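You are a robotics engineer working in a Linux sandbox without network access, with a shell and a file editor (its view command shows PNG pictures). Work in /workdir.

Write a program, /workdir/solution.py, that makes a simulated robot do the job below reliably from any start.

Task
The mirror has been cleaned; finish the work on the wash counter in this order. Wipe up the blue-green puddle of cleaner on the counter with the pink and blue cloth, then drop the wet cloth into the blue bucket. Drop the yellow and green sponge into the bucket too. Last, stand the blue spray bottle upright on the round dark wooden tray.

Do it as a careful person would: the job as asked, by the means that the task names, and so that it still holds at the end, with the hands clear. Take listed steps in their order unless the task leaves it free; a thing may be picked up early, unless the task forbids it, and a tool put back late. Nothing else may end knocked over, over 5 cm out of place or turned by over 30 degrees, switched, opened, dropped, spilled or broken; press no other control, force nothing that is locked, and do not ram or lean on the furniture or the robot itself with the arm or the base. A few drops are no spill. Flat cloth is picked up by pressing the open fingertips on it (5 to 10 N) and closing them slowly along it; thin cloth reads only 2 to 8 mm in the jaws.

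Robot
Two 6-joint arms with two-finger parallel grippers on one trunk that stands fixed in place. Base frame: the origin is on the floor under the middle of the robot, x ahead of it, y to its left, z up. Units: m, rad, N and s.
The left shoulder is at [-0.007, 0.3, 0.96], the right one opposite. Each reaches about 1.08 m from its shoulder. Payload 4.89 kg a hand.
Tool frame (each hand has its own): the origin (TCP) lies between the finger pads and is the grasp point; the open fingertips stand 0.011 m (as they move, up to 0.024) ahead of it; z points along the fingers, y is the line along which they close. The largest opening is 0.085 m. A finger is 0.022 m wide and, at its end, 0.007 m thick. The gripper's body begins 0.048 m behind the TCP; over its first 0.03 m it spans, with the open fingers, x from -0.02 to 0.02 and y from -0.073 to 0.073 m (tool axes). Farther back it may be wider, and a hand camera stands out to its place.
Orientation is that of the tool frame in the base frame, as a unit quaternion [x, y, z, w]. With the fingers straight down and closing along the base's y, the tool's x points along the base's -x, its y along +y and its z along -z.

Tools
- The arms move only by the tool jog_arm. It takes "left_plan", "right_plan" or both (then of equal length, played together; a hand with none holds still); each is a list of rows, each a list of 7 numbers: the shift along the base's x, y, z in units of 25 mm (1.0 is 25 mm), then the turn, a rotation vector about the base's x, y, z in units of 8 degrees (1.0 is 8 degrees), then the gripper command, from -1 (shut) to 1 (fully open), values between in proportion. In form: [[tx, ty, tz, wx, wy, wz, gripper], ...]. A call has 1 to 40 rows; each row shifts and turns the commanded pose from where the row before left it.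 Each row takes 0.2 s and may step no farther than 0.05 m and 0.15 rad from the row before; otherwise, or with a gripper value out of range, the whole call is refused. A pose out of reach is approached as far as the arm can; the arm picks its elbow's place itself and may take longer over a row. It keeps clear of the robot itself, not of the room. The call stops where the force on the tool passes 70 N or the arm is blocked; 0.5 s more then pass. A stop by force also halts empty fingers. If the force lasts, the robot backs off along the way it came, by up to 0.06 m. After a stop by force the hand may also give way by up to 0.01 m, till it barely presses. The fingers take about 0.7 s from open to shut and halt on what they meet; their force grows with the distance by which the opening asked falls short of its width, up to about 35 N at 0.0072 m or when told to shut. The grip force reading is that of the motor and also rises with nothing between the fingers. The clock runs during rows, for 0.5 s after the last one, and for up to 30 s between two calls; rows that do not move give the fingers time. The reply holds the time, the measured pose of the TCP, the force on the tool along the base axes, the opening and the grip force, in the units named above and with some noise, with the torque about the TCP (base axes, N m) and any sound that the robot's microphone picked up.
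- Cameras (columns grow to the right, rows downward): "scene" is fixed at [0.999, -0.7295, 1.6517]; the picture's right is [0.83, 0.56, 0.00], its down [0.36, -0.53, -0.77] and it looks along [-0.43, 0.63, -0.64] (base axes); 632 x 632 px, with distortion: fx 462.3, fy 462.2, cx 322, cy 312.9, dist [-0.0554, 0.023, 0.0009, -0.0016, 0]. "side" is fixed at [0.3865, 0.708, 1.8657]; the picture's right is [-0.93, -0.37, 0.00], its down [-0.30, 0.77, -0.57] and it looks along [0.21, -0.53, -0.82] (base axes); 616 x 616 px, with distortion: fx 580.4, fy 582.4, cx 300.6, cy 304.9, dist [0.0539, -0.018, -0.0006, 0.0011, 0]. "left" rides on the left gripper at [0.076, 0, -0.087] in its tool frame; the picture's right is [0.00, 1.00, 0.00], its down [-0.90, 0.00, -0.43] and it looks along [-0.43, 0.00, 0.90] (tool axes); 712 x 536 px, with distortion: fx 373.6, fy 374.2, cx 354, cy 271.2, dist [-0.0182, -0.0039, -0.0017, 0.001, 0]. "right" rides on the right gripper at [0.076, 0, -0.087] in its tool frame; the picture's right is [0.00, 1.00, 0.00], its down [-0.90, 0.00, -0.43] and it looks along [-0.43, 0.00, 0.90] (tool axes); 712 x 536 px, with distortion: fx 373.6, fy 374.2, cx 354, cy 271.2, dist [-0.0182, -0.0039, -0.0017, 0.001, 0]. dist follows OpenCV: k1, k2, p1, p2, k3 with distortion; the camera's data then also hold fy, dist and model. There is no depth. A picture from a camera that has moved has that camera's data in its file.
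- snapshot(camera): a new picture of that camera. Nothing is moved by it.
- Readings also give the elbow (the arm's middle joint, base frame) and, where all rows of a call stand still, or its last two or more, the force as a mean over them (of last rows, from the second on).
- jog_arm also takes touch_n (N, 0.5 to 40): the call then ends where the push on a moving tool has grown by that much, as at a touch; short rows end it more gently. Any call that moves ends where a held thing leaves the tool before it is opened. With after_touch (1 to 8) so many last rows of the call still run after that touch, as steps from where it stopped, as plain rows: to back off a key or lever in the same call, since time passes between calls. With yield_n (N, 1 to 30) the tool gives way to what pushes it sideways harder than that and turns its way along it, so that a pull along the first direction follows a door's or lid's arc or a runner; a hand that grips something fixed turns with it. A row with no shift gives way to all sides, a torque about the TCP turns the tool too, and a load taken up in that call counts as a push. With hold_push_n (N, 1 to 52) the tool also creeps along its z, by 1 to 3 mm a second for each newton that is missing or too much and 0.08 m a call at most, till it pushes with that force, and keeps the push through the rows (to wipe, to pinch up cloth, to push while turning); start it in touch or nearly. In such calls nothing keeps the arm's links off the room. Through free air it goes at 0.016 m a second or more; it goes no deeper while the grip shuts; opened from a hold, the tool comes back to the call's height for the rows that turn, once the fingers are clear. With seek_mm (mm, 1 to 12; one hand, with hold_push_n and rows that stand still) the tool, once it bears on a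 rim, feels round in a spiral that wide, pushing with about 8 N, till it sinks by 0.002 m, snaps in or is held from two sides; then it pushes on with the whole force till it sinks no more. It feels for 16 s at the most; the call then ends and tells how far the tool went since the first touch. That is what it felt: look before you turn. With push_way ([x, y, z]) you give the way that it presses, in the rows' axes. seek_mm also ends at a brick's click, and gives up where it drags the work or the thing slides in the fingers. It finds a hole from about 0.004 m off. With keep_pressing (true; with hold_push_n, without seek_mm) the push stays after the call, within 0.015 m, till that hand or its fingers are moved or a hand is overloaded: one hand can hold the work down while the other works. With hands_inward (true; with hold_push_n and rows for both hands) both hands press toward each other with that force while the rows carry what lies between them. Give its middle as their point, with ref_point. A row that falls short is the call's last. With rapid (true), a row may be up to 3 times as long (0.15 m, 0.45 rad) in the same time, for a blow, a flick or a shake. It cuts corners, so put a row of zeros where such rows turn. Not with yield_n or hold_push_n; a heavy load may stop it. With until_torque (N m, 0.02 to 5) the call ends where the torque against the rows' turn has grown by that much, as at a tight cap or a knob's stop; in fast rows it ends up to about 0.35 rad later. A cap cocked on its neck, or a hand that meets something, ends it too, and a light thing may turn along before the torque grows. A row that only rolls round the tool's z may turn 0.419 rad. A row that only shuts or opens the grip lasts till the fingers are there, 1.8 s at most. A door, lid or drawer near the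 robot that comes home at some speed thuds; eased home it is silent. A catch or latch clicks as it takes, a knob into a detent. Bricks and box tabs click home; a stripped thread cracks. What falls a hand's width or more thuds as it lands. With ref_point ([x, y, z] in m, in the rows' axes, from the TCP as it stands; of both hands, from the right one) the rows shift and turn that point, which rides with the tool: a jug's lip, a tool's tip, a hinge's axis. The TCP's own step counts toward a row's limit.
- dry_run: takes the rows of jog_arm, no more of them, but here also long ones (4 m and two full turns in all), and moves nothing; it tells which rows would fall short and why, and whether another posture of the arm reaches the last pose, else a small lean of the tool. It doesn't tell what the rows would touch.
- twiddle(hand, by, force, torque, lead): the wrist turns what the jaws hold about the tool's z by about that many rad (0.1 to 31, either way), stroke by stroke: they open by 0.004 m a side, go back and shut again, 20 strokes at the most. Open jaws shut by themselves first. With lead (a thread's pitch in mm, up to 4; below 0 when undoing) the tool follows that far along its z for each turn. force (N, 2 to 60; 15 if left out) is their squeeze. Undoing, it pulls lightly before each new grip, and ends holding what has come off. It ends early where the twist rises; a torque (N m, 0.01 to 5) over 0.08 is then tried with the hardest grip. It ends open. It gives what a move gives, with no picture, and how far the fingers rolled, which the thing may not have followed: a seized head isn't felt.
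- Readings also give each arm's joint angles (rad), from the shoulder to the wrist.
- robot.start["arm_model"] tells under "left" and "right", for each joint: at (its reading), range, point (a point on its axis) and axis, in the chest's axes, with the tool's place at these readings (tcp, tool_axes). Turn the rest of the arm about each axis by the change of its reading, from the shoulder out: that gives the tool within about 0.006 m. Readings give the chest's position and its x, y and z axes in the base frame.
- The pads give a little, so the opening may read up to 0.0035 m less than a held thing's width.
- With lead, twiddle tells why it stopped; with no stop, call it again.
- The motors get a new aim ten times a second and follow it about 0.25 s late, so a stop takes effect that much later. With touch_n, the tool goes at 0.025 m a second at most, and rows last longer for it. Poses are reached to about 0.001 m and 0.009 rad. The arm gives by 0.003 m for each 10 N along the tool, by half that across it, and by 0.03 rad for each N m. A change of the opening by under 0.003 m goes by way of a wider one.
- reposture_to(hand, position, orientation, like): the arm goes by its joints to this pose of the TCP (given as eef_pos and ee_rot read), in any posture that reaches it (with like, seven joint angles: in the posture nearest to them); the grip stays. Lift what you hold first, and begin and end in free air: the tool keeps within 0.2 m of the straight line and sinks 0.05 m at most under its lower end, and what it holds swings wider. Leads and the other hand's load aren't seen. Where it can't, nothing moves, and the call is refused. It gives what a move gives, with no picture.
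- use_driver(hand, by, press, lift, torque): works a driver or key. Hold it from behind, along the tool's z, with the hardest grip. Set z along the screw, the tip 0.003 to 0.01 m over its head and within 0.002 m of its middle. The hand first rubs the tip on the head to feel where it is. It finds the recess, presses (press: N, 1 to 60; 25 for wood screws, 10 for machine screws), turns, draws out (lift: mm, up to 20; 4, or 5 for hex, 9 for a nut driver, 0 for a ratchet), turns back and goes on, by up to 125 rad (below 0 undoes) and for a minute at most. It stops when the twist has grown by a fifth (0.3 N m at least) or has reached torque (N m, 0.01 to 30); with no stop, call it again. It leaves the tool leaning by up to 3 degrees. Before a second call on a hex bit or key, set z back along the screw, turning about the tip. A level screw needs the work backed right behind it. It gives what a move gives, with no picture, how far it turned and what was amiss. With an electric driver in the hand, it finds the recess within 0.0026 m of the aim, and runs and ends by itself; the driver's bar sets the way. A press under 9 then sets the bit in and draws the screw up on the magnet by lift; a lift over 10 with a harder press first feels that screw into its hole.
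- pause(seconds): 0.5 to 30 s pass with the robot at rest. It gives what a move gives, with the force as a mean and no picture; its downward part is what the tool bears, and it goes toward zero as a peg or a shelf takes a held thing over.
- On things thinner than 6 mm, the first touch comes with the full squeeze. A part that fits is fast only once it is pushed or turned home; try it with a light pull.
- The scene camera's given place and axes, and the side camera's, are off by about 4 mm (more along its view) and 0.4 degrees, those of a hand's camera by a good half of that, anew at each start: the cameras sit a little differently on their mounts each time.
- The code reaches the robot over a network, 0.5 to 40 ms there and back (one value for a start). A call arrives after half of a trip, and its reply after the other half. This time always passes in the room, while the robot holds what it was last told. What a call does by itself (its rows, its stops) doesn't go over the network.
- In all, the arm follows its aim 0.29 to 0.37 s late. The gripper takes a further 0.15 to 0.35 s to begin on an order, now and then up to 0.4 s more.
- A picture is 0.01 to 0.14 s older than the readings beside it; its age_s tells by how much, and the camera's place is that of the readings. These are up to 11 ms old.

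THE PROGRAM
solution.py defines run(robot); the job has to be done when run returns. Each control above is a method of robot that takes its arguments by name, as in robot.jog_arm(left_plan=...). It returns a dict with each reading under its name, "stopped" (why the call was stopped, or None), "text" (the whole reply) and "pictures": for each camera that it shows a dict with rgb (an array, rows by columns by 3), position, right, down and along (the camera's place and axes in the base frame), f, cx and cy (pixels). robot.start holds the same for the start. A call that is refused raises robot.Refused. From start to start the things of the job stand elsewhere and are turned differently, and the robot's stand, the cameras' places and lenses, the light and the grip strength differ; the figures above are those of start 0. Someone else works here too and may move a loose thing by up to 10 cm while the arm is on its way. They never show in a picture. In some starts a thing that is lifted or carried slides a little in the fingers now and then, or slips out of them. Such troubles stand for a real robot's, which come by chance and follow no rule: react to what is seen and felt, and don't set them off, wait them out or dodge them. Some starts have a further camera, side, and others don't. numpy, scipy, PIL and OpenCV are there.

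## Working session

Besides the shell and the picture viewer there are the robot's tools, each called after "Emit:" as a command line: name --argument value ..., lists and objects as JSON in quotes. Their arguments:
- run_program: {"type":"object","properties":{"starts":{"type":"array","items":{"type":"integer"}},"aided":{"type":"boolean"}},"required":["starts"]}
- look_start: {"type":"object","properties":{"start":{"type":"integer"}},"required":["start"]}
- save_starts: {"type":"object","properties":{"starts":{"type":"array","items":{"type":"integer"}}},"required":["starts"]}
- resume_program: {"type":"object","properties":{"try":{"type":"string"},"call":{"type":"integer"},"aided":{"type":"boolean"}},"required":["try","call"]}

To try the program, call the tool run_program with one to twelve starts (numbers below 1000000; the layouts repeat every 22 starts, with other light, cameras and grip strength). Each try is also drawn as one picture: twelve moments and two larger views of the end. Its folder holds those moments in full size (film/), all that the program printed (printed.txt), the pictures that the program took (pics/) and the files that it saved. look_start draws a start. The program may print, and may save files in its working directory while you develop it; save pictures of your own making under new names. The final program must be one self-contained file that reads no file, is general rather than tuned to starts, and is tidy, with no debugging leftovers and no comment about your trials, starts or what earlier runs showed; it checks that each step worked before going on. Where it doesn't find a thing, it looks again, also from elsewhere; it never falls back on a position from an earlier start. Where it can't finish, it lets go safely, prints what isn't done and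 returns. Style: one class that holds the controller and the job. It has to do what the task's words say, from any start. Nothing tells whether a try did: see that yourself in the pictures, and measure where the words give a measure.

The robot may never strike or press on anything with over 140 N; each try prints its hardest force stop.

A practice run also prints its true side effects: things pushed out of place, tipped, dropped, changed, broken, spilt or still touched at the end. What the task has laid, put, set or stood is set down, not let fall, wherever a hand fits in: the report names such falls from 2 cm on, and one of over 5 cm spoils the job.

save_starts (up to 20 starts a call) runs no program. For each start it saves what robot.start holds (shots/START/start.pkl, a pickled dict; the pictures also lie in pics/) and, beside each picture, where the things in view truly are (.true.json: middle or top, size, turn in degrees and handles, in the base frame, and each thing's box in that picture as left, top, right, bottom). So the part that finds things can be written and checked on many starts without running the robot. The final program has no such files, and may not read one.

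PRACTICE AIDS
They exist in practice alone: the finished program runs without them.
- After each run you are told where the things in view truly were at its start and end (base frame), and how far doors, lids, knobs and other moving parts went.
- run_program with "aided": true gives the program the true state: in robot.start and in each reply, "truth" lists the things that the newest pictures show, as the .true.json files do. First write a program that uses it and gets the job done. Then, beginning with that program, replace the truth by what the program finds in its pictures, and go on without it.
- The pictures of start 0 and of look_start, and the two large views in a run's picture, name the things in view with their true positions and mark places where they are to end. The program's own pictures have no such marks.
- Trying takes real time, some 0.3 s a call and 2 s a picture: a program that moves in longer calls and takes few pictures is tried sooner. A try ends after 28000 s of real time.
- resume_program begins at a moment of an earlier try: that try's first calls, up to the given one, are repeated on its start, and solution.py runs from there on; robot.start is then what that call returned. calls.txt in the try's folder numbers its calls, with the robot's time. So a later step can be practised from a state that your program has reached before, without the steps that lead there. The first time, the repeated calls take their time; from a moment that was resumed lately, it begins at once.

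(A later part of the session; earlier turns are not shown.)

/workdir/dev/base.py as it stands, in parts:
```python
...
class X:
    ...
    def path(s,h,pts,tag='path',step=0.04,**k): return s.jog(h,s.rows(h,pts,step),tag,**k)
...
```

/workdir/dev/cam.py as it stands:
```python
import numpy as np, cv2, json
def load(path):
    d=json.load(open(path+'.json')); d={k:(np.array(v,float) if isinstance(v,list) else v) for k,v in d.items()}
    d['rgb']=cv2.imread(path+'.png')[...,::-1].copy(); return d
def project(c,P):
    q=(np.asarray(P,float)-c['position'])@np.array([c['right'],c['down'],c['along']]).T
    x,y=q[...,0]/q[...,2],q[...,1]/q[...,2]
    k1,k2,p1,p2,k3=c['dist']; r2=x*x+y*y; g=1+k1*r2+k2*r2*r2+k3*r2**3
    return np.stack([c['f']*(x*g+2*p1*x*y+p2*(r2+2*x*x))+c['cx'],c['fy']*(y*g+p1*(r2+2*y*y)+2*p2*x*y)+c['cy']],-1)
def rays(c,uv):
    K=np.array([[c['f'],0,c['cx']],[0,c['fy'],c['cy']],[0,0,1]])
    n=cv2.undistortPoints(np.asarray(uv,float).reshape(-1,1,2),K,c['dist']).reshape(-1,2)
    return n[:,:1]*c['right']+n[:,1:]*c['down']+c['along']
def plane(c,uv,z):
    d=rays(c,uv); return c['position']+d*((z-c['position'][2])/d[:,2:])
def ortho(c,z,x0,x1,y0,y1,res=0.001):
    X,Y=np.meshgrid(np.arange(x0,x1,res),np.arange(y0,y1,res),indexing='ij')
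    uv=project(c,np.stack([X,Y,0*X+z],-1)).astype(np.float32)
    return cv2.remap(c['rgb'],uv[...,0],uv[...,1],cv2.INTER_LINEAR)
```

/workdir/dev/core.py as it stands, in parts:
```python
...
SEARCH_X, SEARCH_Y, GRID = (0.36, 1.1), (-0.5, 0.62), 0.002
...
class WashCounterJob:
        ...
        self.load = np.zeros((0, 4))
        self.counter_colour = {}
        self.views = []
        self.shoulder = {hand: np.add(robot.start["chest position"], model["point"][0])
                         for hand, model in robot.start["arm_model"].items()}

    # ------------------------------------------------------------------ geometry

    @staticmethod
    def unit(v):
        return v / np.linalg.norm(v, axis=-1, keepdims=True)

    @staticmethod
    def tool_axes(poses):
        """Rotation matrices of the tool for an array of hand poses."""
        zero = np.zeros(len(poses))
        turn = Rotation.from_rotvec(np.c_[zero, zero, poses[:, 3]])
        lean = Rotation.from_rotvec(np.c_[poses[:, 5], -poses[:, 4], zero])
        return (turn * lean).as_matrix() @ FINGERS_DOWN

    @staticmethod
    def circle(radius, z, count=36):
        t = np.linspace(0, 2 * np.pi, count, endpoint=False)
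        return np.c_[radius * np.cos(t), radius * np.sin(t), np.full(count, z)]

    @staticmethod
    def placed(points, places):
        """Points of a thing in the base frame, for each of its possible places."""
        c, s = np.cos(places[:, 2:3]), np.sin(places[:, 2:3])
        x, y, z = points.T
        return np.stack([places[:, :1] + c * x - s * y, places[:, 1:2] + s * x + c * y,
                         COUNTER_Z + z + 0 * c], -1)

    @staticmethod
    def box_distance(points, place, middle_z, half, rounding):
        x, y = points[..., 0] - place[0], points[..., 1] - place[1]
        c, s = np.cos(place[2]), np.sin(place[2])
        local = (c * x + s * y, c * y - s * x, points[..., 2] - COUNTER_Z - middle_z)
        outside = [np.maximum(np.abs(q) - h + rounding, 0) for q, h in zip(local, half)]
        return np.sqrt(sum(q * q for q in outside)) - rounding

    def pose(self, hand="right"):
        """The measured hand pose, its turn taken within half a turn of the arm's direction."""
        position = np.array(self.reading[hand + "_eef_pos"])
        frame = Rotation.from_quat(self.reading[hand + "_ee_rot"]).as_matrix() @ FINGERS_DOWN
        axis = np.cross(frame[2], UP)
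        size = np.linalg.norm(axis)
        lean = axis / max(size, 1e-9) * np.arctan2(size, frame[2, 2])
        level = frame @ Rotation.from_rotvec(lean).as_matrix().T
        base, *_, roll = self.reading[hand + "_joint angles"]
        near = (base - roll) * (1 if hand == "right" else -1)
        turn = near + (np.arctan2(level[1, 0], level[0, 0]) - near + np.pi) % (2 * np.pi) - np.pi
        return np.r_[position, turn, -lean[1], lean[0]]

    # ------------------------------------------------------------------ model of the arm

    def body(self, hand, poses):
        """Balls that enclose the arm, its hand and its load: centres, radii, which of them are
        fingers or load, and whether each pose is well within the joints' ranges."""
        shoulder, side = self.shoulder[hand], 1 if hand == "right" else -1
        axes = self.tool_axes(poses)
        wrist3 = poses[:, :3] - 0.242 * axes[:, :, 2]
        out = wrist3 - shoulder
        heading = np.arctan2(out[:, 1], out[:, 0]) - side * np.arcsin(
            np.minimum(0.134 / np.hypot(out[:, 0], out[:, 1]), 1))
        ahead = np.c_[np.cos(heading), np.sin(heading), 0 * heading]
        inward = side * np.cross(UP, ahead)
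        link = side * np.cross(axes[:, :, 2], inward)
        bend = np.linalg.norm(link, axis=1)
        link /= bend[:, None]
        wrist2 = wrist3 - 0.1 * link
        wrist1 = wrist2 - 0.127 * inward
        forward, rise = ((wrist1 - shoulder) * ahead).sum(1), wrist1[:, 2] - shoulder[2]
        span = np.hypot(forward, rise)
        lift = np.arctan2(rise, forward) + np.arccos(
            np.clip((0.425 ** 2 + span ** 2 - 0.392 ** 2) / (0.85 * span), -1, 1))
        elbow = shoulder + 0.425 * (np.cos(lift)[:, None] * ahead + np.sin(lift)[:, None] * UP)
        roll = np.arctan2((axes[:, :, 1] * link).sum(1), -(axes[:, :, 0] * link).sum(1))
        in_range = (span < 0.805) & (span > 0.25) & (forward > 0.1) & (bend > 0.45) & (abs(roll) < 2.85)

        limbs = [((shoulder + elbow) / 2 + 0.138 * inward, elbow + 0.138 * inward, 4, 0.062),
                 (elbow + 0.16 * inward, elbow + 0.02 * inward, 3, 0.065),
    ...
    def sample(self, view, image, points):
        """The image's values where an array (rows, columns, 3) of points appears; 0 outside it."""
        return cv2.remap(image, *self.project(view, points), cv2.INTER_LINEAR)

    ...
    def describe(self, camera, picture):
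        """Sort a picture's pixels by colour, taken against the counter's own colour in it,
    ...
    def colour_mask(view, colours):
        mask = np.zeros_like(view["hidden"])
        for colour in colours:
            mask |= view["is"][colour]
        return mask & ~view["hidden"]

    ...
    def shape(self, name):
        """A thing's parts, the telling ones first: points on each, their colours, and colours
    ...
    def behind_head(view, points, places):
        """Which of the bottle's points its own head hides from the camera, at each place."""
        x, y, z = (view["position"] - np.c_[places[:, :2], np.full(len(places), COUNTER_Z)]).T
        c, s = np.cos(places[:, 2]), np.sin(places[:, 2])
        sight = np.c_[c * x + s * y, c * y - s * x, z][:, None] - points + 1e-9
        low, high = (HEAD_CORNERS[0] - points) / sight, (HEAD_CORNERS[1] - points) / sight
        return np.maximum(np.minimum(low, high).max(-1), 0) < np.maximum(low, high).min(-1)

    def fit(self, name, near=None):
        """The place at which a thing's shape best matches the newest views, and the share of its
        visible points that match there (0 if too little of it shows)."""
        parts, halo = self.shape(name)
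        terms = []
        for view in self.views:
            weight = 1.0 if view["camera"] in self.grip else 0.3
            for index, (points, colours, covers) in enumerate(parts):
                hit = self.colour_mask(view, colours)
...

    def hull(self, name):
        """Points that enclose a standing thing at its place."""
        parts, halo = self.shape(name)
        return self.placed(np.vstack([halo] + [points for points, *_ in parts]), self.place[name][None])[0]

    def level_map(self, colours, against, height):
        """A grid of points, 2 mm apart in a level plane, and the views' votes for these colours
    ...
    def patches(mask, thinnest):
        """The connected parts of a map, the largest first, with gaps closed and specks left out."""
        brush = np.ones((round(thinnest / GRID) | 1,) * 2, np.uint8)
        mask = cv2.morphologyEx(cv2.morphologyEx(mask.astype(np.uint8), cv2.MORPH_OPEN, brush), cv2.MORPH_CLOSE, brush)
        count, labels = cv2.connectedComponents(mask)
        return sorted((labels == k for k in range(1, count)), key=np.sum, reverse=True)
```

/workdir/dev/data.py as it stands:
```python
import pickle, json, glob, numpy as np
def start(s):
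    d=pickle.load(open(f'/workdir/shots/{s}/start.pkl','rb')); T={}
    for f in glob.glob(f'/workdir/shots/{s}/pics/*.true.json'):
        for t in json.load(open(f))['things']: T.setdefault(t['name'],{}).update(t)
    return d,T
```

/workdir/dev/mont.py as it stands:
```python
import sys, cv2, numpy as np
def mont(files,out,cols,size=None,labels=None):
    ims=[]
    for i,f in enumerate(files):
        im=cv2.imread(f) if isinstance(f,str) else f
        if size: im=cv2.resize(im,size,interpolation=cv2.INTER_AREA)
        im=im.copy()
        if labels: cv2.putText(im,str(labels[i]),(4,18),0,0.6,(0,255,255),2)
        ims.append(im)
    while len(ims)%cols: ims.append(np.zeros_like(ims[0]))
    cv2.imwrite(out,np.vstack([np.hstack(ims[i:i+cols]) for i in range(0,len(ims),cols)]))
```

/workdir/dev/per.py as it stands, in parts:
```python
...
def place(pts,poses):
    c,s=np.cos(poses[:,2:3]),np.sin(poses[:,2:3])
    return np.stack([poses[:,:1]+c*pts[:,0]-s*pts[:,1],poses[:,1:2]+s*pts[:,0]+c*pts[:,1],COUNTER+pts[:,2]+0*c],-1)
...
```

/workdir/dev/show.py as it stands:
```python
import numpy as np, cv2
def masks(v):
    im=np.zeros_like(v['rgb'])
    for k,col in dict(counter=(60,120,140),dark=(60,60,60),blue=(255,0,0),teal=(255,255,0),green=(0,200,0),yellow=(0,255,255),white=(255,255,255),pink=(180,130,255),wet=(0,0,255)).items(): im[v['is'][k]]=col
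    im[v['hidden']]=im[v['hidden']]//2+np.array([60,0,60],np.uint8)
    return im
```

View /workdir/view/a.png

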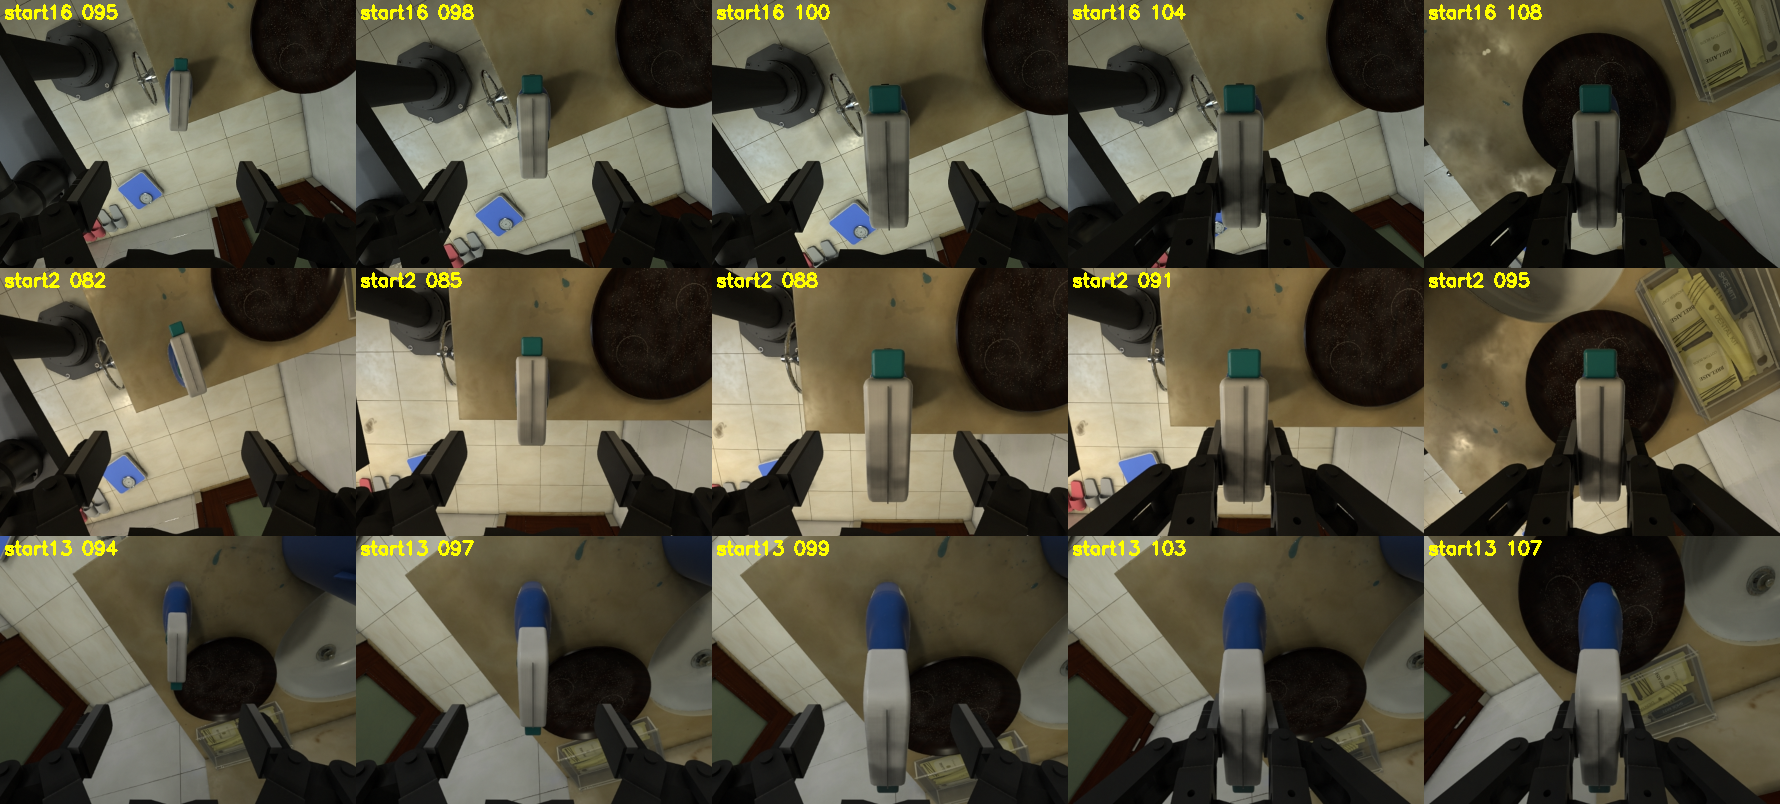

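```bash
cd /workdir && cat > dev/sets.py <<'E'
"""groups of pictures taken at one pose in a logged run, with the readings and the truth"""
import sys,glob,pickle,re,types,os; sys.path.insert(0,'/workdir/dev')
import numpy as np
from cam import load
from data import start
def groups(run):
    d='/workdir/runs/'+run; R=sorted(glob.glob(d+'/reading_*.pkl')); P=[p for p in sorted(glob.glob(d+'/pics/*.png')) if '/000_' not in p]
    assert len(R)==len(P),(len(R),len(P))
    log=open(d+'/log.txt' if os.path.exists(d+'/log.txt') else d+'/printed.txt').read()
    TR=[(int(n),name,np.array(c.split(),float),y) for n,name,c,y in re.findall(r'TRUE#(\d+) ([a-z ]+) \[([^]]*)\] yaw (\S+)',log)]
    out=[]; last=None
    for r,p in zip(R,P):
        n=int(r[-7:-4]); rd=pickle.load(open(r,'rb'))
        if last is None or n!=last+1: out.append(dict(n=n,reading=rd,pics=[]))
        out[-1]['pics'].append((p[:-4].split('_')[-1],p[:-4])); last=n
        out[-1]['truth']={name:np.r_[c,np.radians(float(y)) if y!='None' else 0] for m,name,c,y in TR if m<=n}
    return out
def new_job(cls):
    return cls(types.SimpleNamespace(start=start(0)[0]))
def see(j,g,cams=None):
    j.reading=g['reading']; j.views=[j.describe(c,load(p)) for c,p in g['pics'] if not cams or c in cams]
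E
python3 - <<'E'
s=open('/workdir/dev/core.py').read()
old=s[s.index("    def fit(self, name, near=None):"):s.index("    def hull(")]
new='''    @staticmethod
    def apart(name, places, other):
        """How far places of a thing are from another place, a turn counted by how far its ends go."""
        period = np.pi if name == "sponge" else 2 * np.pi
        turned = (places[..., 2] - other[2] + period / 2) % period - period / 2
        return np.hypot(np.linalg.norm(places[..., :2] - other[:2], axis=-1), 0.05 * turned)

    def fit(self, name, before=None):
        """The place at which a thing's shape best matches the newest views, and the share of its
        visible points that match there (0 if too little of it shows). If its place before is
        given, it is sought near there, and another place must match clearly better."""
        parts, halo = self.shape(name)
        terms = []
        for view in self.views:
            weight = 1.0 if view["camera"] in self.grip else 0.3
            for index, (points, colours, covers) in enumerate(parts):
                hit = self.colour_mask(view, colours)
                miss = ~(hit | self.colour_mask(view, covers) | view["hidden"])
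                terms.append((view, np.dstack([hit, miss]) * weight, points, index))
            clear = ~(self.colour_mask(view, parts[0][1]) | view["hidden"])
            terms.append((view, np.dstack([clear, 0 * clear]) * weight, halo, len(parts)))
        terms = [(view, cv2.GaussianBlur(image.astype(np.float32), (0, 0), 1.0), *rest) for view, image, *rest in terms]

        def tally(places, thin=1, first=len(parts) + 1):
            counts = np.zeros((first, len(places), 2))
            for view, image, points, index in terms:
                if index < first:
                    found = self.sample(view, image, self.placed(points[::thin], places))
                    if name == "bottle" and index != 1 and first > 2:
                        found[self.behind_head(view, points[::thin], places)] = 0
                    counts[index] += found.mean(1)
            return counts

        def score(places, thin):
            counts = tally(places, thin)
            hits, misses = np.moveaxis(counts[:-1], -1, 0)
            doubt = 0 if before is None else 1 - np.exp(-(self.apart(name, places, before) / 0.018) ** 2)
            return ((np.sqrt(hits) - 0.7 * misses).mean(0) - 0.3 * misses[0]
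                    + 0.3 * counts[-1, :, 0] * np.minimum(hits[0], 1) - 0.15 * doubt)

        turns = {"bottle": np.arange(24), "sponge": np.arange(12)}.get(name, np.zeros(1)) * np.pi / 12
        step = 0.02 if len(turns) == 1 else 0.01

        def climb(places, rounds, thin):
            for round_ in rounds:
                best = places[score(places, thin).argmax()]
                spread = np.array([0.8 * step, 0.8 * step, 0.25 * (len(turns) > 1)]) * 0.7 ** round_
                places = np.vstack([best, best + self.rng.normal(size=(60, 3)) * spread])
            return places[score(places, thin).argmax()]

        ranges = (SEARCH_X, SEARCH_Y) if before is None else [(c - 0.14, c + 0.14) for c in before[:2]]
        grid = np.stack(np.meshgrid(*[np.arange(*r, step) for r in ranges], 0.0), -1).reshape(-1, 3)
        likely = (tally(grid, 4, min(len(parts), 2)) @ [1.0, -0.1]).min(0)
        peaks = [] if before is None else [climb(before[None], range(1, 5), 1)]
        for _ in range(4 if before is None else 2):
            off = np.linalg.norm(grid - grid[likely.argmax()], axis=1)
            seeds = np.array([(x, y, turn) for x, y, _ in grid[off < 2.1 * step] for turn in turns])
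            peaks += [climb(half, range(4), 2) for half in (seeds[seeds[:, 2] < 3], seeds[seeds[:, 2] >= 3]) if len(half)]
            likely[off < 5 * step] = -np.inf
        best = climb(np.array(peaks), range(2, 10), 1)
        hits, misses = tally(best[None])[:-1, 0].T
        self.debug = hits, misses
        shown = hits.mean() > 0.15 and (name != "bottle" or hits[2] + hits[3] + hits[4] > 0.15)
        return best, shown * hits.sum() / (hits.sum() + misses.sum() + 1e-9)

'''
s=s.replace(old,new)
open('/workdir/dev/core.py','w').write(s)
E
cat > dev/t_track.py <<'E'
from sets import *
from core import *
np.set_printoptions(precision=2,suppress=True,linewidth=170)
name=sys.argv[1]; key={'bottle':'glass cleaner spray','tray':'round tray'}.get(name,name)
for run in sys.argv[2:]:
    j=new_job(WashCounterJob); before=None
    for g in groups(run):
        see(j,g); t=g['truth'][key]
        if abs(t[2]-{'bottle':0.937,'sponge':0.816}.get(name,t[2]))>0.01: before=None; continue
        p,m=j.fit(name,before); before=p if before is None else before
        print(run[4:],g['n'],'+'.join(c[:2] for c,_ in g['pics']).ljust(11),np.round((p[:2]-t[:2])*1000).astype(int),'%4d'%np.degrees((p[2]-t[3]+np.pi)%(2*np.pi)-np.pi),'%.2f'%m,*j.debug)
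E
cd dev; python3 t_track.py bottle 008_start15 008_start16 008_start2 008_start9
```

```text
start15 3 ri+le       [-4  2]    0 0.78 [1.18 1.27 1.83 0.55 1.25] [0.27 0.49 0.17 0.36 0.39]
start15 6 ri+le+sc    [-4 -1]   -4 0.79 [0.92 0.6  0.88 0.43 0.83] [0.2  0.2  0.12 0.14 0.3 ]
start15 19 le+ri+sc+si [-4  0]    1 0.70 [0.51 0.44 0.42 0.2  0.69] [0.09 0.11 0.18 0.21 0.36]
start15 29 le+ri+sc+si [-4 -1]   -4 0.71 [1.23 0.43 0.52 0.55 1.08] [0.28 0.14 0.29 0.29 0.54]
start15 35 le+sc       [-3 -1]   -1 0.60 [0.59 0.22 0.18 0.27 0.57] [0.45 0.08 0.15 0.12 0.41]
start15 40 ri+le+sc+si [-3  2]    0 0.65 [0.88 0.43 0.38 0.36 0.72] [0.44 0.12 0.22 0.23 0.48]
start16 3 ri+le       [-5 -4]    0 0.83 [1.52 1.76 1.85 0.68 1.01] [0.19 0.17 0.15 0.35 0.54]
start16 6 ri+le+sc    [-3 -5]    1 0.80 [0.91 0.84 0.88 0.41 0.68] [0.14 0.11 0.12 0.25 0.32]
start16 19 le+ri+sc+si [ 0 -7]    3 0.76 [1.07 1.28 1.   0.56 1.37] [0.22 0.11 0.51 0.33 0.54]
start16 29 le+ri+sc+si [-3 -3]   -1 0.69 [0.84 0.55 0.23 0.09 0.81] [0.18 0.04 0.29 0.2  0.42]
start16 39 le+ri+sc+si [-2 -5]    1 0.74 [1.04 0.39 0.1  0.53 0.85] [0.19 0.02 0.15 0.26 0.39]
start16 45 le+sc       [-5 -5]    1 0.80 [1.08 1.08 0.95 0.72 0.71] [0.15 0.14 0.3  0.29 0.28]
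start16 50 ri+le+sc+si [-5 -5]    1 0.76 [1.27 1.36 1.03 0.75 0.92] [0.22 0.15 0.52 0.41 0.34]
start16 55 ri+sc       [-2 -6]    0 0.77 [0.52 0.28 0.   0.08 0.67] [0.07 0.01 0.04 0.13 0.21]
start16 58 ri          [-5 -2]    1 0.00 [0.   0.   0.   0.   0.29] [0.01 0.   0.   0.   0.02]
start16 60 ri          [-6 -5]    0 0.00 [0.   0.   0.   0.   0.15] [0.   0.   0.   0.   0.03]
start16 65 le+sc       [-5 -5]    1 0.79 [1.09 1.08 0.93 0.71 0.7 ] [0.15 0.14 0.32 0.3  0.29]
start16 71 ri+le+sc+si [-4 -6]    0 0.76 [1.26 1.36 1.03 0.76 0.89] [0.23 0.16 0.54 0.38 0.37]
start16 77 ri+sc       [-3 -1]    0 0.81 [0.3  1.18 1.08 0.08 0.55] [0.15 0.12 0.19 0.16 0.12]
start16 80 ri          [-5  0]   -2 0.98 [0.01 0.99 1.   0.   0.26] [0.02 0.01 0.   0.   0.03]
start16 82 ri          [-2 -2]    2 0.97 [0.02 0.94 1.   0.09 0.36] [0.   0.06 0.   0.   0.02]
start16 95 ri+le+sc    [-106  493]  -62 0.66 [0.95 0.91 0.   0.   0.83] [0.01 0.2  0.63 0.35 0.21]
start2 3 ri+le       [-1 -4]    1 0.78 [1.35 1.75 1.54 0.64 1.23] [0.37 0.2  0.46 0.39 0.39]
start2 6 ri+le+sc    [-1  1]    3 0.73 [0.98 0.94 1.01 0.35 0.82] [0.23 0.28 0.29 0.39 0.33]
start2 19 le+ri+sc+si [-3 -3]    0 0.52 [0.35 0.31 0.12 0.01 0.47] [0.14 0.3  0.38 0.19 0.17]
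start2 29 le+ri+sc+si [-2 -1]    0 0.55 [0.5  0.27 0.16 0.03 0.8 ] [0.14 0.28 0.26 0.18 0.6 ]
start2 35 le+sc       [-2  1]    0 0.69 [1.   0.11 0.17 0.17 0.75] [0.13 0.22 0.13 0.19 0.34]
start2 40 ri+le+sc+si [-2  0]    0 0.67 [1.15 0.35 0.24 0.19 0.96] [0.2  0.32 0.26 0.25 0.37]
start2 45 ri+sc       [-5 -4]   -4 0.66 [0.8  0.09 0.19 0.07 0.53] [0.18 0.2  0.11 0.08 0.29]
start2 48 ri          [ 0 -6]    3 0.00 [0.   0.   0.   0.   0.29] [0.   0.   0.   0.   0.18]
start2 50 ri          [ 0 -6]    1 0.00 [0.  0.  0.  0.  0.3] [0.   0.   0.   0.   0.14]
start2 55 le+sc       [-1 -1]    1 0.65 [0.95 0.05 0.12 0.08 0.76] [0.15 0.23 0.18 0.18 0.31]
start2 60 ri+le+sc+si [-2 -1]    0 0.65 [1.12 0.3  0.19 0.06 0.96] [0.21 0.29 0.31 0.23 0.36]
start2 66 ri+sc       [ 0 -3]    0 0.79 [0.36 0.98 1.18 0.09 0.46] [0.09 0.29 0.12 0.18 0.12]
start2 69 ri          [ 0 -2]   -1 0.98 [0.   0.98 1.   0.   0.  ] [0.01 0.02 0.   0.   0.01]
start2 71 ri          [ 0 -4]    0 1.00 [0.   1.   1.   0.09 0.31] [0. 0. 0. 0. 0.]
start2 84 ri+le+sc    [-1 -1]    0 0.76 [0.9  2.06 1.61 0.5  0.61] [0.12 0.2  0.69 0.5  0.26]
start9 3 ri+le       [-5  5]    1 0.75 [1.41 1.9  0.5  0.12 1.39] [0.35 0.1  0.5  0.54 0.27]
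start9 6 ri+le+sc    [-7  6]    0 0.63 [0.97 1.18 0.13 0.09 0.73] [0.31 0.12 0.43 0.55 0.43]
start9 19 le+ri+sc+si [-5  2]    0 0.62 [0.45 0.56 0.38 0.21 0.31] [0.1  0.15 0.49 0.2  0.24]
start9 29 le+ri+sc+si [-5  3]    0 0.70 [0.94 0.45 0.35 0.2  1.  ] [0.23 0.15 0.16 0.21 0.51]
start9 39 le+ri+sc+si [-5  2]    0 0.71 [1.07 0.42 0.36 0.2  0.97] [0.25 0.15 0.17 0.22 0.45]
start9 45 le+sc       [-5  6]    1 0.62 [0.62 0.18 0.08 0.1  0.7 ] [0.1  0.12 0.15 0.14 0.52]
start9 50 ri+le+sc+si [-4  2]    0 0.71 [0.84 0.45 0.35 0.23 0.93] [0.13 0.14 0.16 0.18 0.52]
start9 55 ri+sc       [-4  6]    0 0.56 [0.59 0.15 0.08 0.08 0.59] [0.11 0.15 0.15 0.16 0.61]
start9 58 ri          [ -39 -142]  123 0.76 [0.59 0.   0.   0.   0.78] [0.2  0.   0.   0.   0.22]
start9 60 ri          [ -66 -127]  -30 0.00 [0.14 0.   0.   0.   0.47] [0.09 0.   0.   0.   0.3 ]
start9 65 le+sc       [-4  5]    2 0.62 [0.52 0.17 0.09 0.11 0.69] [0.09 0.13 0.14 0.13 0.51]
start9 70 ri+le+sc+si [-4  2]    0 0.71 [0.74 0.45 0.37 0.23 0.92] [0.13 0.15 0.16 0.18 0.5 ]
start9 76 ri+sc       [-2  2]    0 0.76 [0.63 1.1  0.51 0.09 0.84] [0.19 0.2  0.21 0.17 0.25]
start9 79 ri          [-4  5]   -1 0.87 [0.44 0.98 0.28 0.   0.71] [0.14 0.02 0.05 0.   0.16]
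start9 81 ri          [-10  11]   -1 0.76 [0.68 1.   0.   0.   0.58] [0.12 0.   0.17 0.03 0.4 ]
start9 94 ri+le+sc    [-1  1]    0 0.68 [1.4  1.7  0.41 0.1  1.74] [0.43 0.6  0.53 0.59 0.33]
```

```bash
cd /workdir/dev && cat > t_wet.py <<'E'
from sets import *
from core import *
from mont import mont
rows=[]
for run,ns in [a.split(':') for a in sys.argv[1:]]:
    j=new_job(WashCounterJob); G=groups(run); see(j,G[0])
    for n in('bucket','tray','bottle','sponge'): j.place[n]=j.fit(n)[0]
    pts,wet,dry=j.level_map(['wet'],['counter'],0); c=pts[j.patches(wet-dry>0.3,0.006)[0]].mean(0)
    P=np.stack(np.meshgrid(c[0]+np.arange(-.1,.1,.001),c[1]+np.arange(-.1,.1,.001),0.8),-1)[:,:,0]
    for g in G:
        see(j,g)
        if str(g['n']) not in ns.split(','): continue
        row=[]
        for v in j.views:
            im=j.sample(v,v['rgb'][...,::-1].copy(),P); m=im.copy()
            m[j.sample(v,v['is']['wet'].astype(np.float32),P)>0.5]=(0,0,255); m[j.sample(v,v['hidden'].astype(np.float32),P)>0.5]//=2
            cv2.putText(im,f"{run[9:]}:{g['n']} {v['camera']}",(2,12),0,0.45,(0,255,255),1); row+=[im,m]
        rows+=row+[0*im]*(8-len(row))
mont(rows,'/workdir/view/a.png',8)
E
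python3 t_wet.py 008_start13:39,56 008_start2:29,66 008_start16:39 008_start9:39,55
```

```text
(no output)
```

View /workdir/view/a.png

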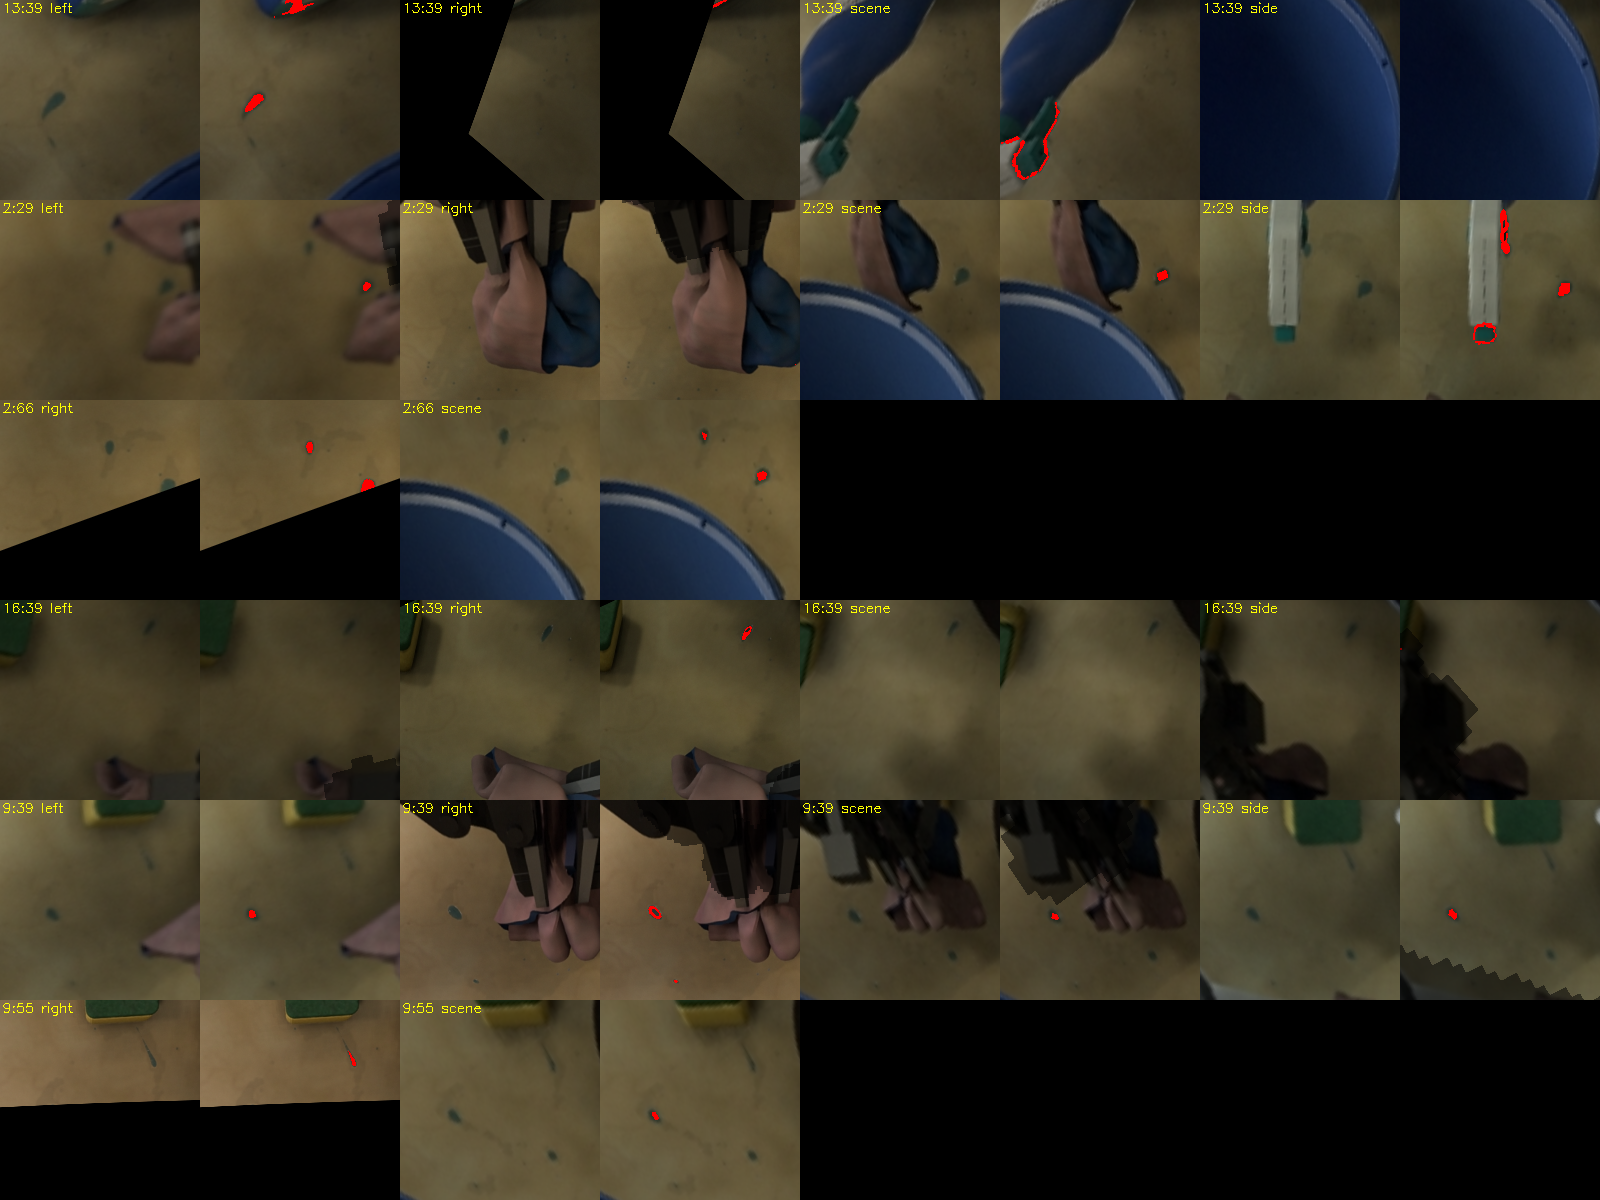

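```bash
cd /workdir/dev && cat > t_wet2.py <<'E'
from sets import *
from core import *
from mont import mont
import ast
rows=[]
for run in sys.argv[1:]:
    j=new_job(WashCounterJob); G=groups(run); see(j,G[0])
    for n in('bucket','tray','bottle','sponge'): j.place[n]=j.fit(n)[0]
    pts,wet,dry=j.level_map(['wet'],['counter'],0); c=pts[j.patches(wet-dry>0.3,0.006)[0]].mean(0)
    P=np.stack(np.meshgrid(c[0]+np.arange(-.13,.13,.0008),c[1]+np.arange(-.13,.13,.0008),0.8),-1)[:,:,0]
    d='/workdir/runs/'+run; log=open(d+'/log.txt' if os.path.exists(d+'/log.txt') else d+'/printed.txt').read()
    paths=[np.array(ast.literal_eval(x)) for x in re.findall(r'path (\[\[.*\]\])',log)]
    row=[]
    for k,g in enumerate([G[0]]+[g for g in G if g['pics'][0][0]=='left' and len(g['pics'])>2][:4]):
        see(j,g,['left']); v=j.views[0]; im=j.sample(v,v['rgb'][...,::-1].copy(),P); im=np.clip(im*(150/np.median(im[...,1])),0,255).astype(np.uint8)
        if k<len(paths):
            q=((paths[k]-P[0,0,:2])/0.0008).astype(np.int32); cv2.polylines(im,[q],False,(0,0,255),1); cv2.circle(im,tuple(q[0].tolist()),3,(0,0,255),-1)
        cv2.putText(im,f"{run[9:]}:{g['n']}",(2,12),0,0.45,(0,0,0),1); row.append(im)
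    rows+=row+[0*im]*(5-len(row))
mont(rows,'/workdir/view/a.png',5)
E
python3 t_wet2.py 008_start1 008_start13 008_start16 008_start9
```

```text
(no output)
```

View /workdir/view/a.png

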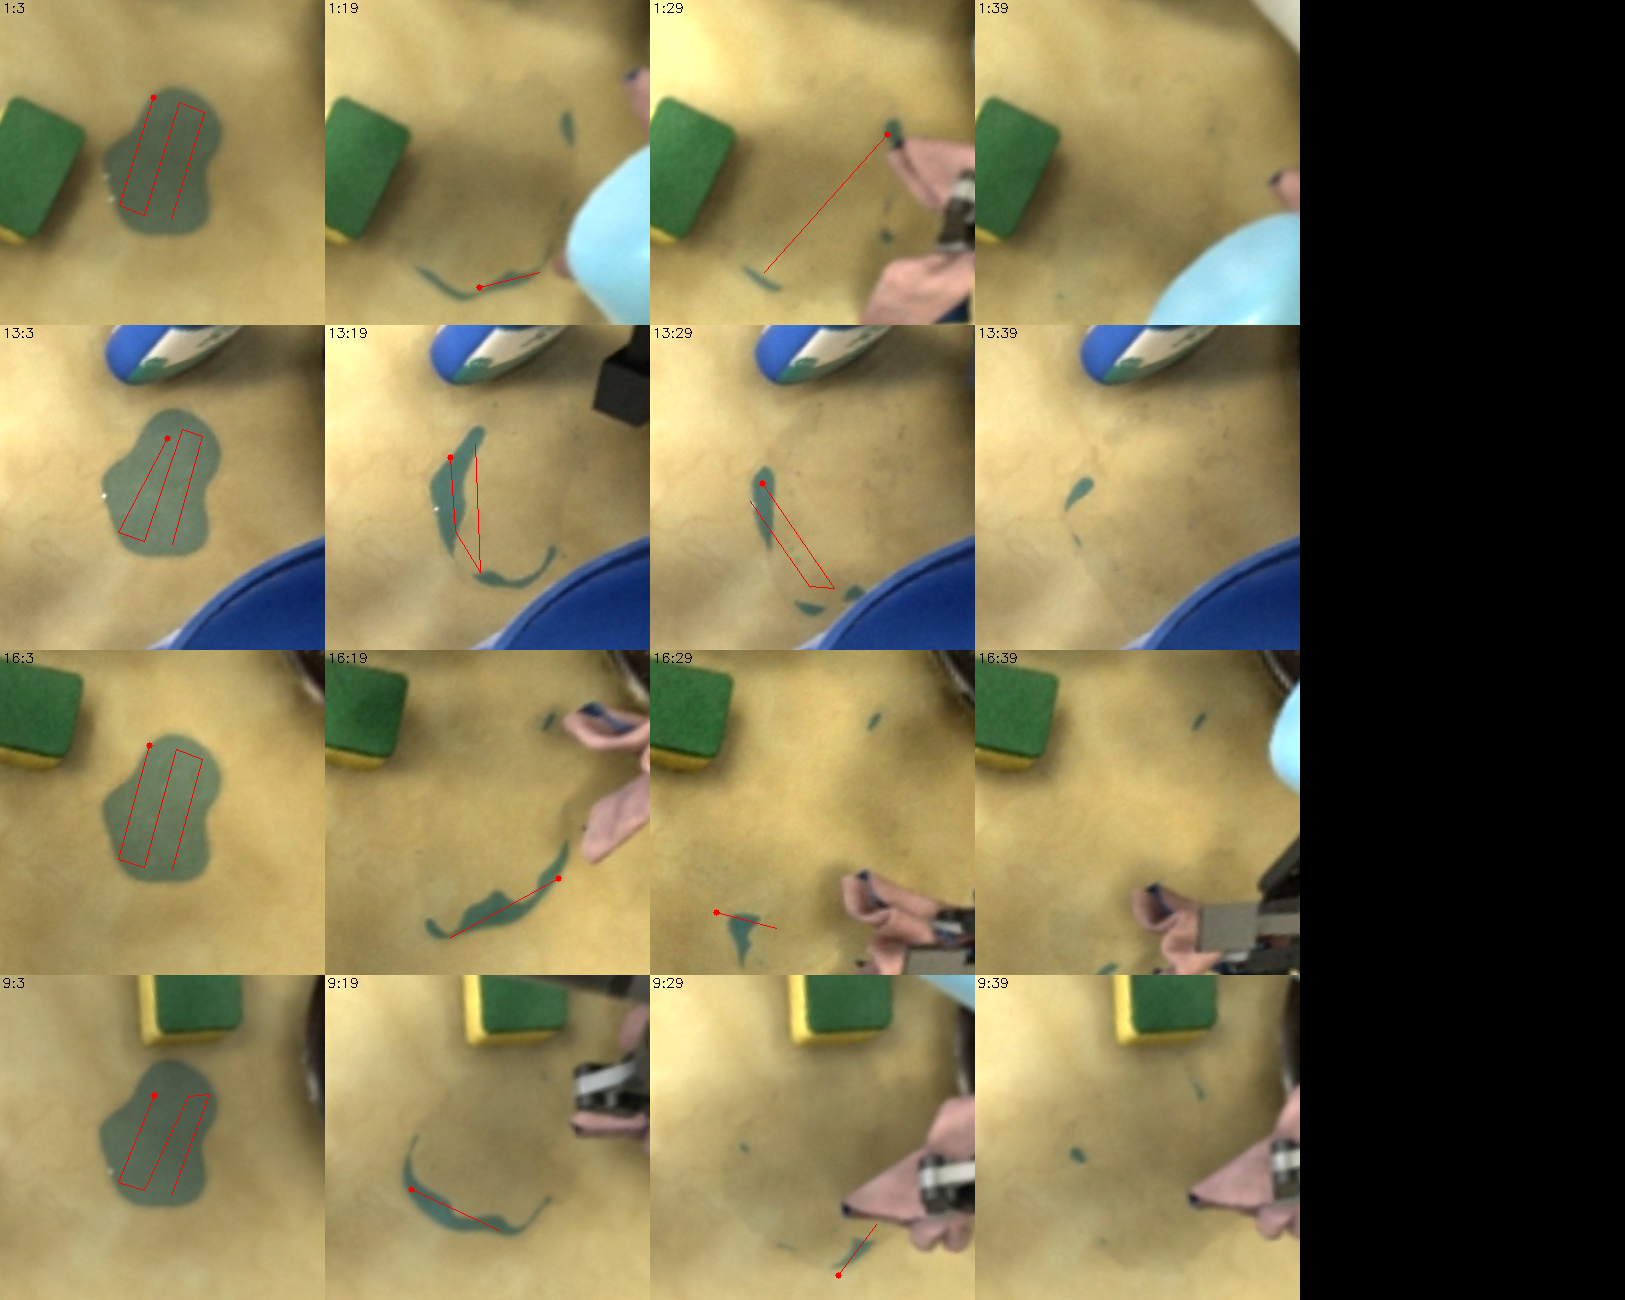

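```bash
cd /workdir/dev && cat > t_wet3.py <<'E'
from sets import *
from core import *
from mont import mont
rows=[]
for run,ns in [a.split(':') for a in sys.argv[1:]]:
    j=new_job(WashCounterJob); G=groups(run); see(j,G[0])
    for n in('bucket','tray','bottle','sponge'): j.place[n]=j.fit(n)[0]
    pts,wet,dry=j.level_map(['wet'],['counter'],0); c=pts[j.patches(wet-dry>0.3,0.006)[0]].mean(0)
    P=np.stack(np.meshgrid(c[0]+np.arange(-.13,.13,.0013),c[1]+np.arange(-.13,.13,.0013),0.8),-1)[:,:,0]
    for g in G:
        see(j,g)
        if str(g['n']) not in ns.split(','): continue
        row=[]
        for v in j.views:
            light=np.log(cv2.GaussianBlur(v['rgb'].astype(np.float32),(0,0),0.8)+4); red=light[...,0]-light[...,1]; blue=light[...,2]-light[...,1]
            t=(blue*0.5-red); t8=np.clip(t*200+128,0,255).astype(np.uint8); con=(t8.astype(np.float32)-cv2.medianBlur(t8,25))/200
            im=j.sample(v,v['rgb'][...,::-1].copy(),P); k=j.sample(v,con,P); m=cv2.cvtColor(np.clip(k*600+60,0,255).astype(np.uint8),cv2.COLOR_GRAY2BGR)
            m[k>0.07]=(0,255,255); m[k>0.1]=(0,128,255); m[k>0.14]=(0,0,255)
            cv2.putText(im,f"{run[9:]}:{g['n']} {v['camera']}",(2,12),0,0.45,(0,255,255),1); row+=[im[:200,:200],m[:200,:200]]
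        rows+=row+[0*im[:200,:200]]*(8-len(row))
mont(rows,'/workdir/view/a.png',8)
E
python3 t_wet3.py 008_start1:29 008_start13:29 008_start2:29 008_start16:39 008_start9:39 008_start15:29
```

```text
(no output)
```

View /workdir/view/a.png

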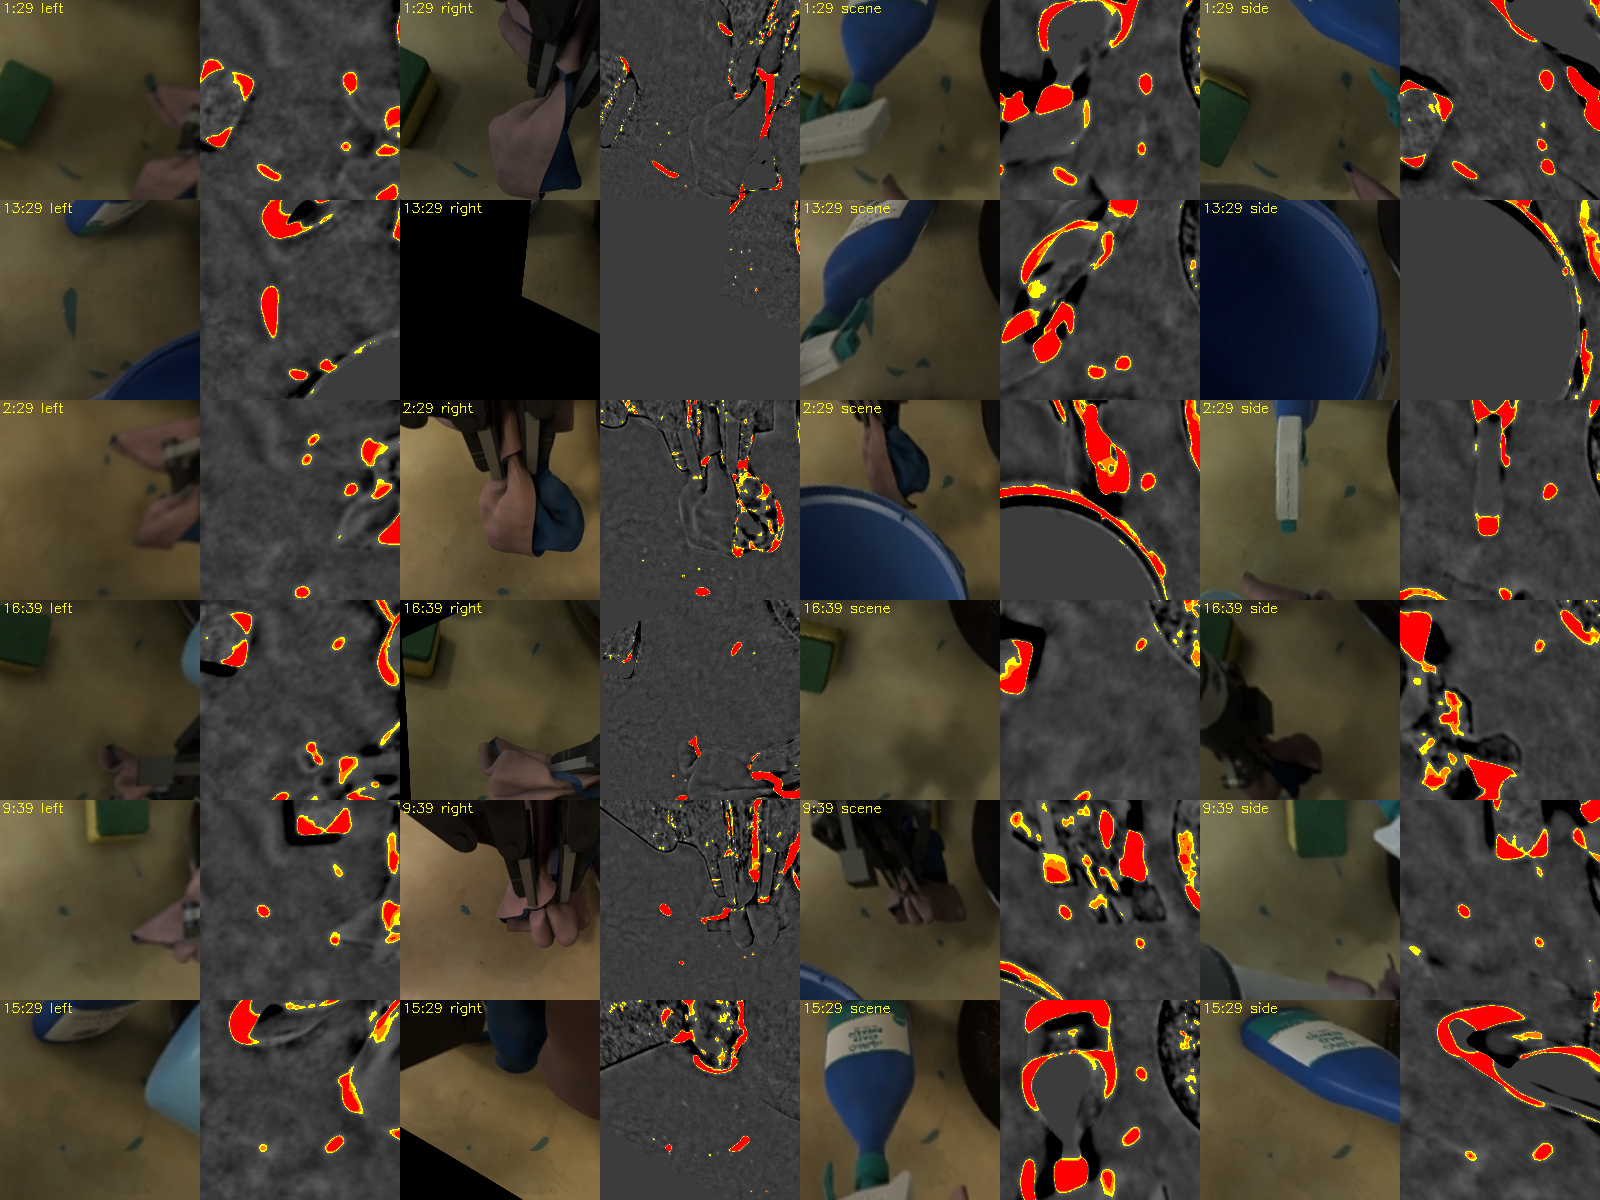

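```bash
cd /workdir/dev && cat > t_bin.py <<'E'
from sets import *
from core import *
from mont import mont
from show import masks
rows=[]
for run in sys.argv[1:]:
    j=new_job(WashCounterJob); G=groups(run); see(j,G[0])
    for g in G:
        p=g['reading']['right_eef_pos']
        if g['pics'][0][0]=='right' and p[1]>0.1:
            see(j,g,['right']); v=j.views[0]; rows+=[v['rgb'][...,::-1],masks(v)]
mont(rows,'/workdir/view/a.png',4,(400,300))
E
python3 t_bin.py 008_start13 008_start2 008_start16 008_start15
```

```text
(no output)
```

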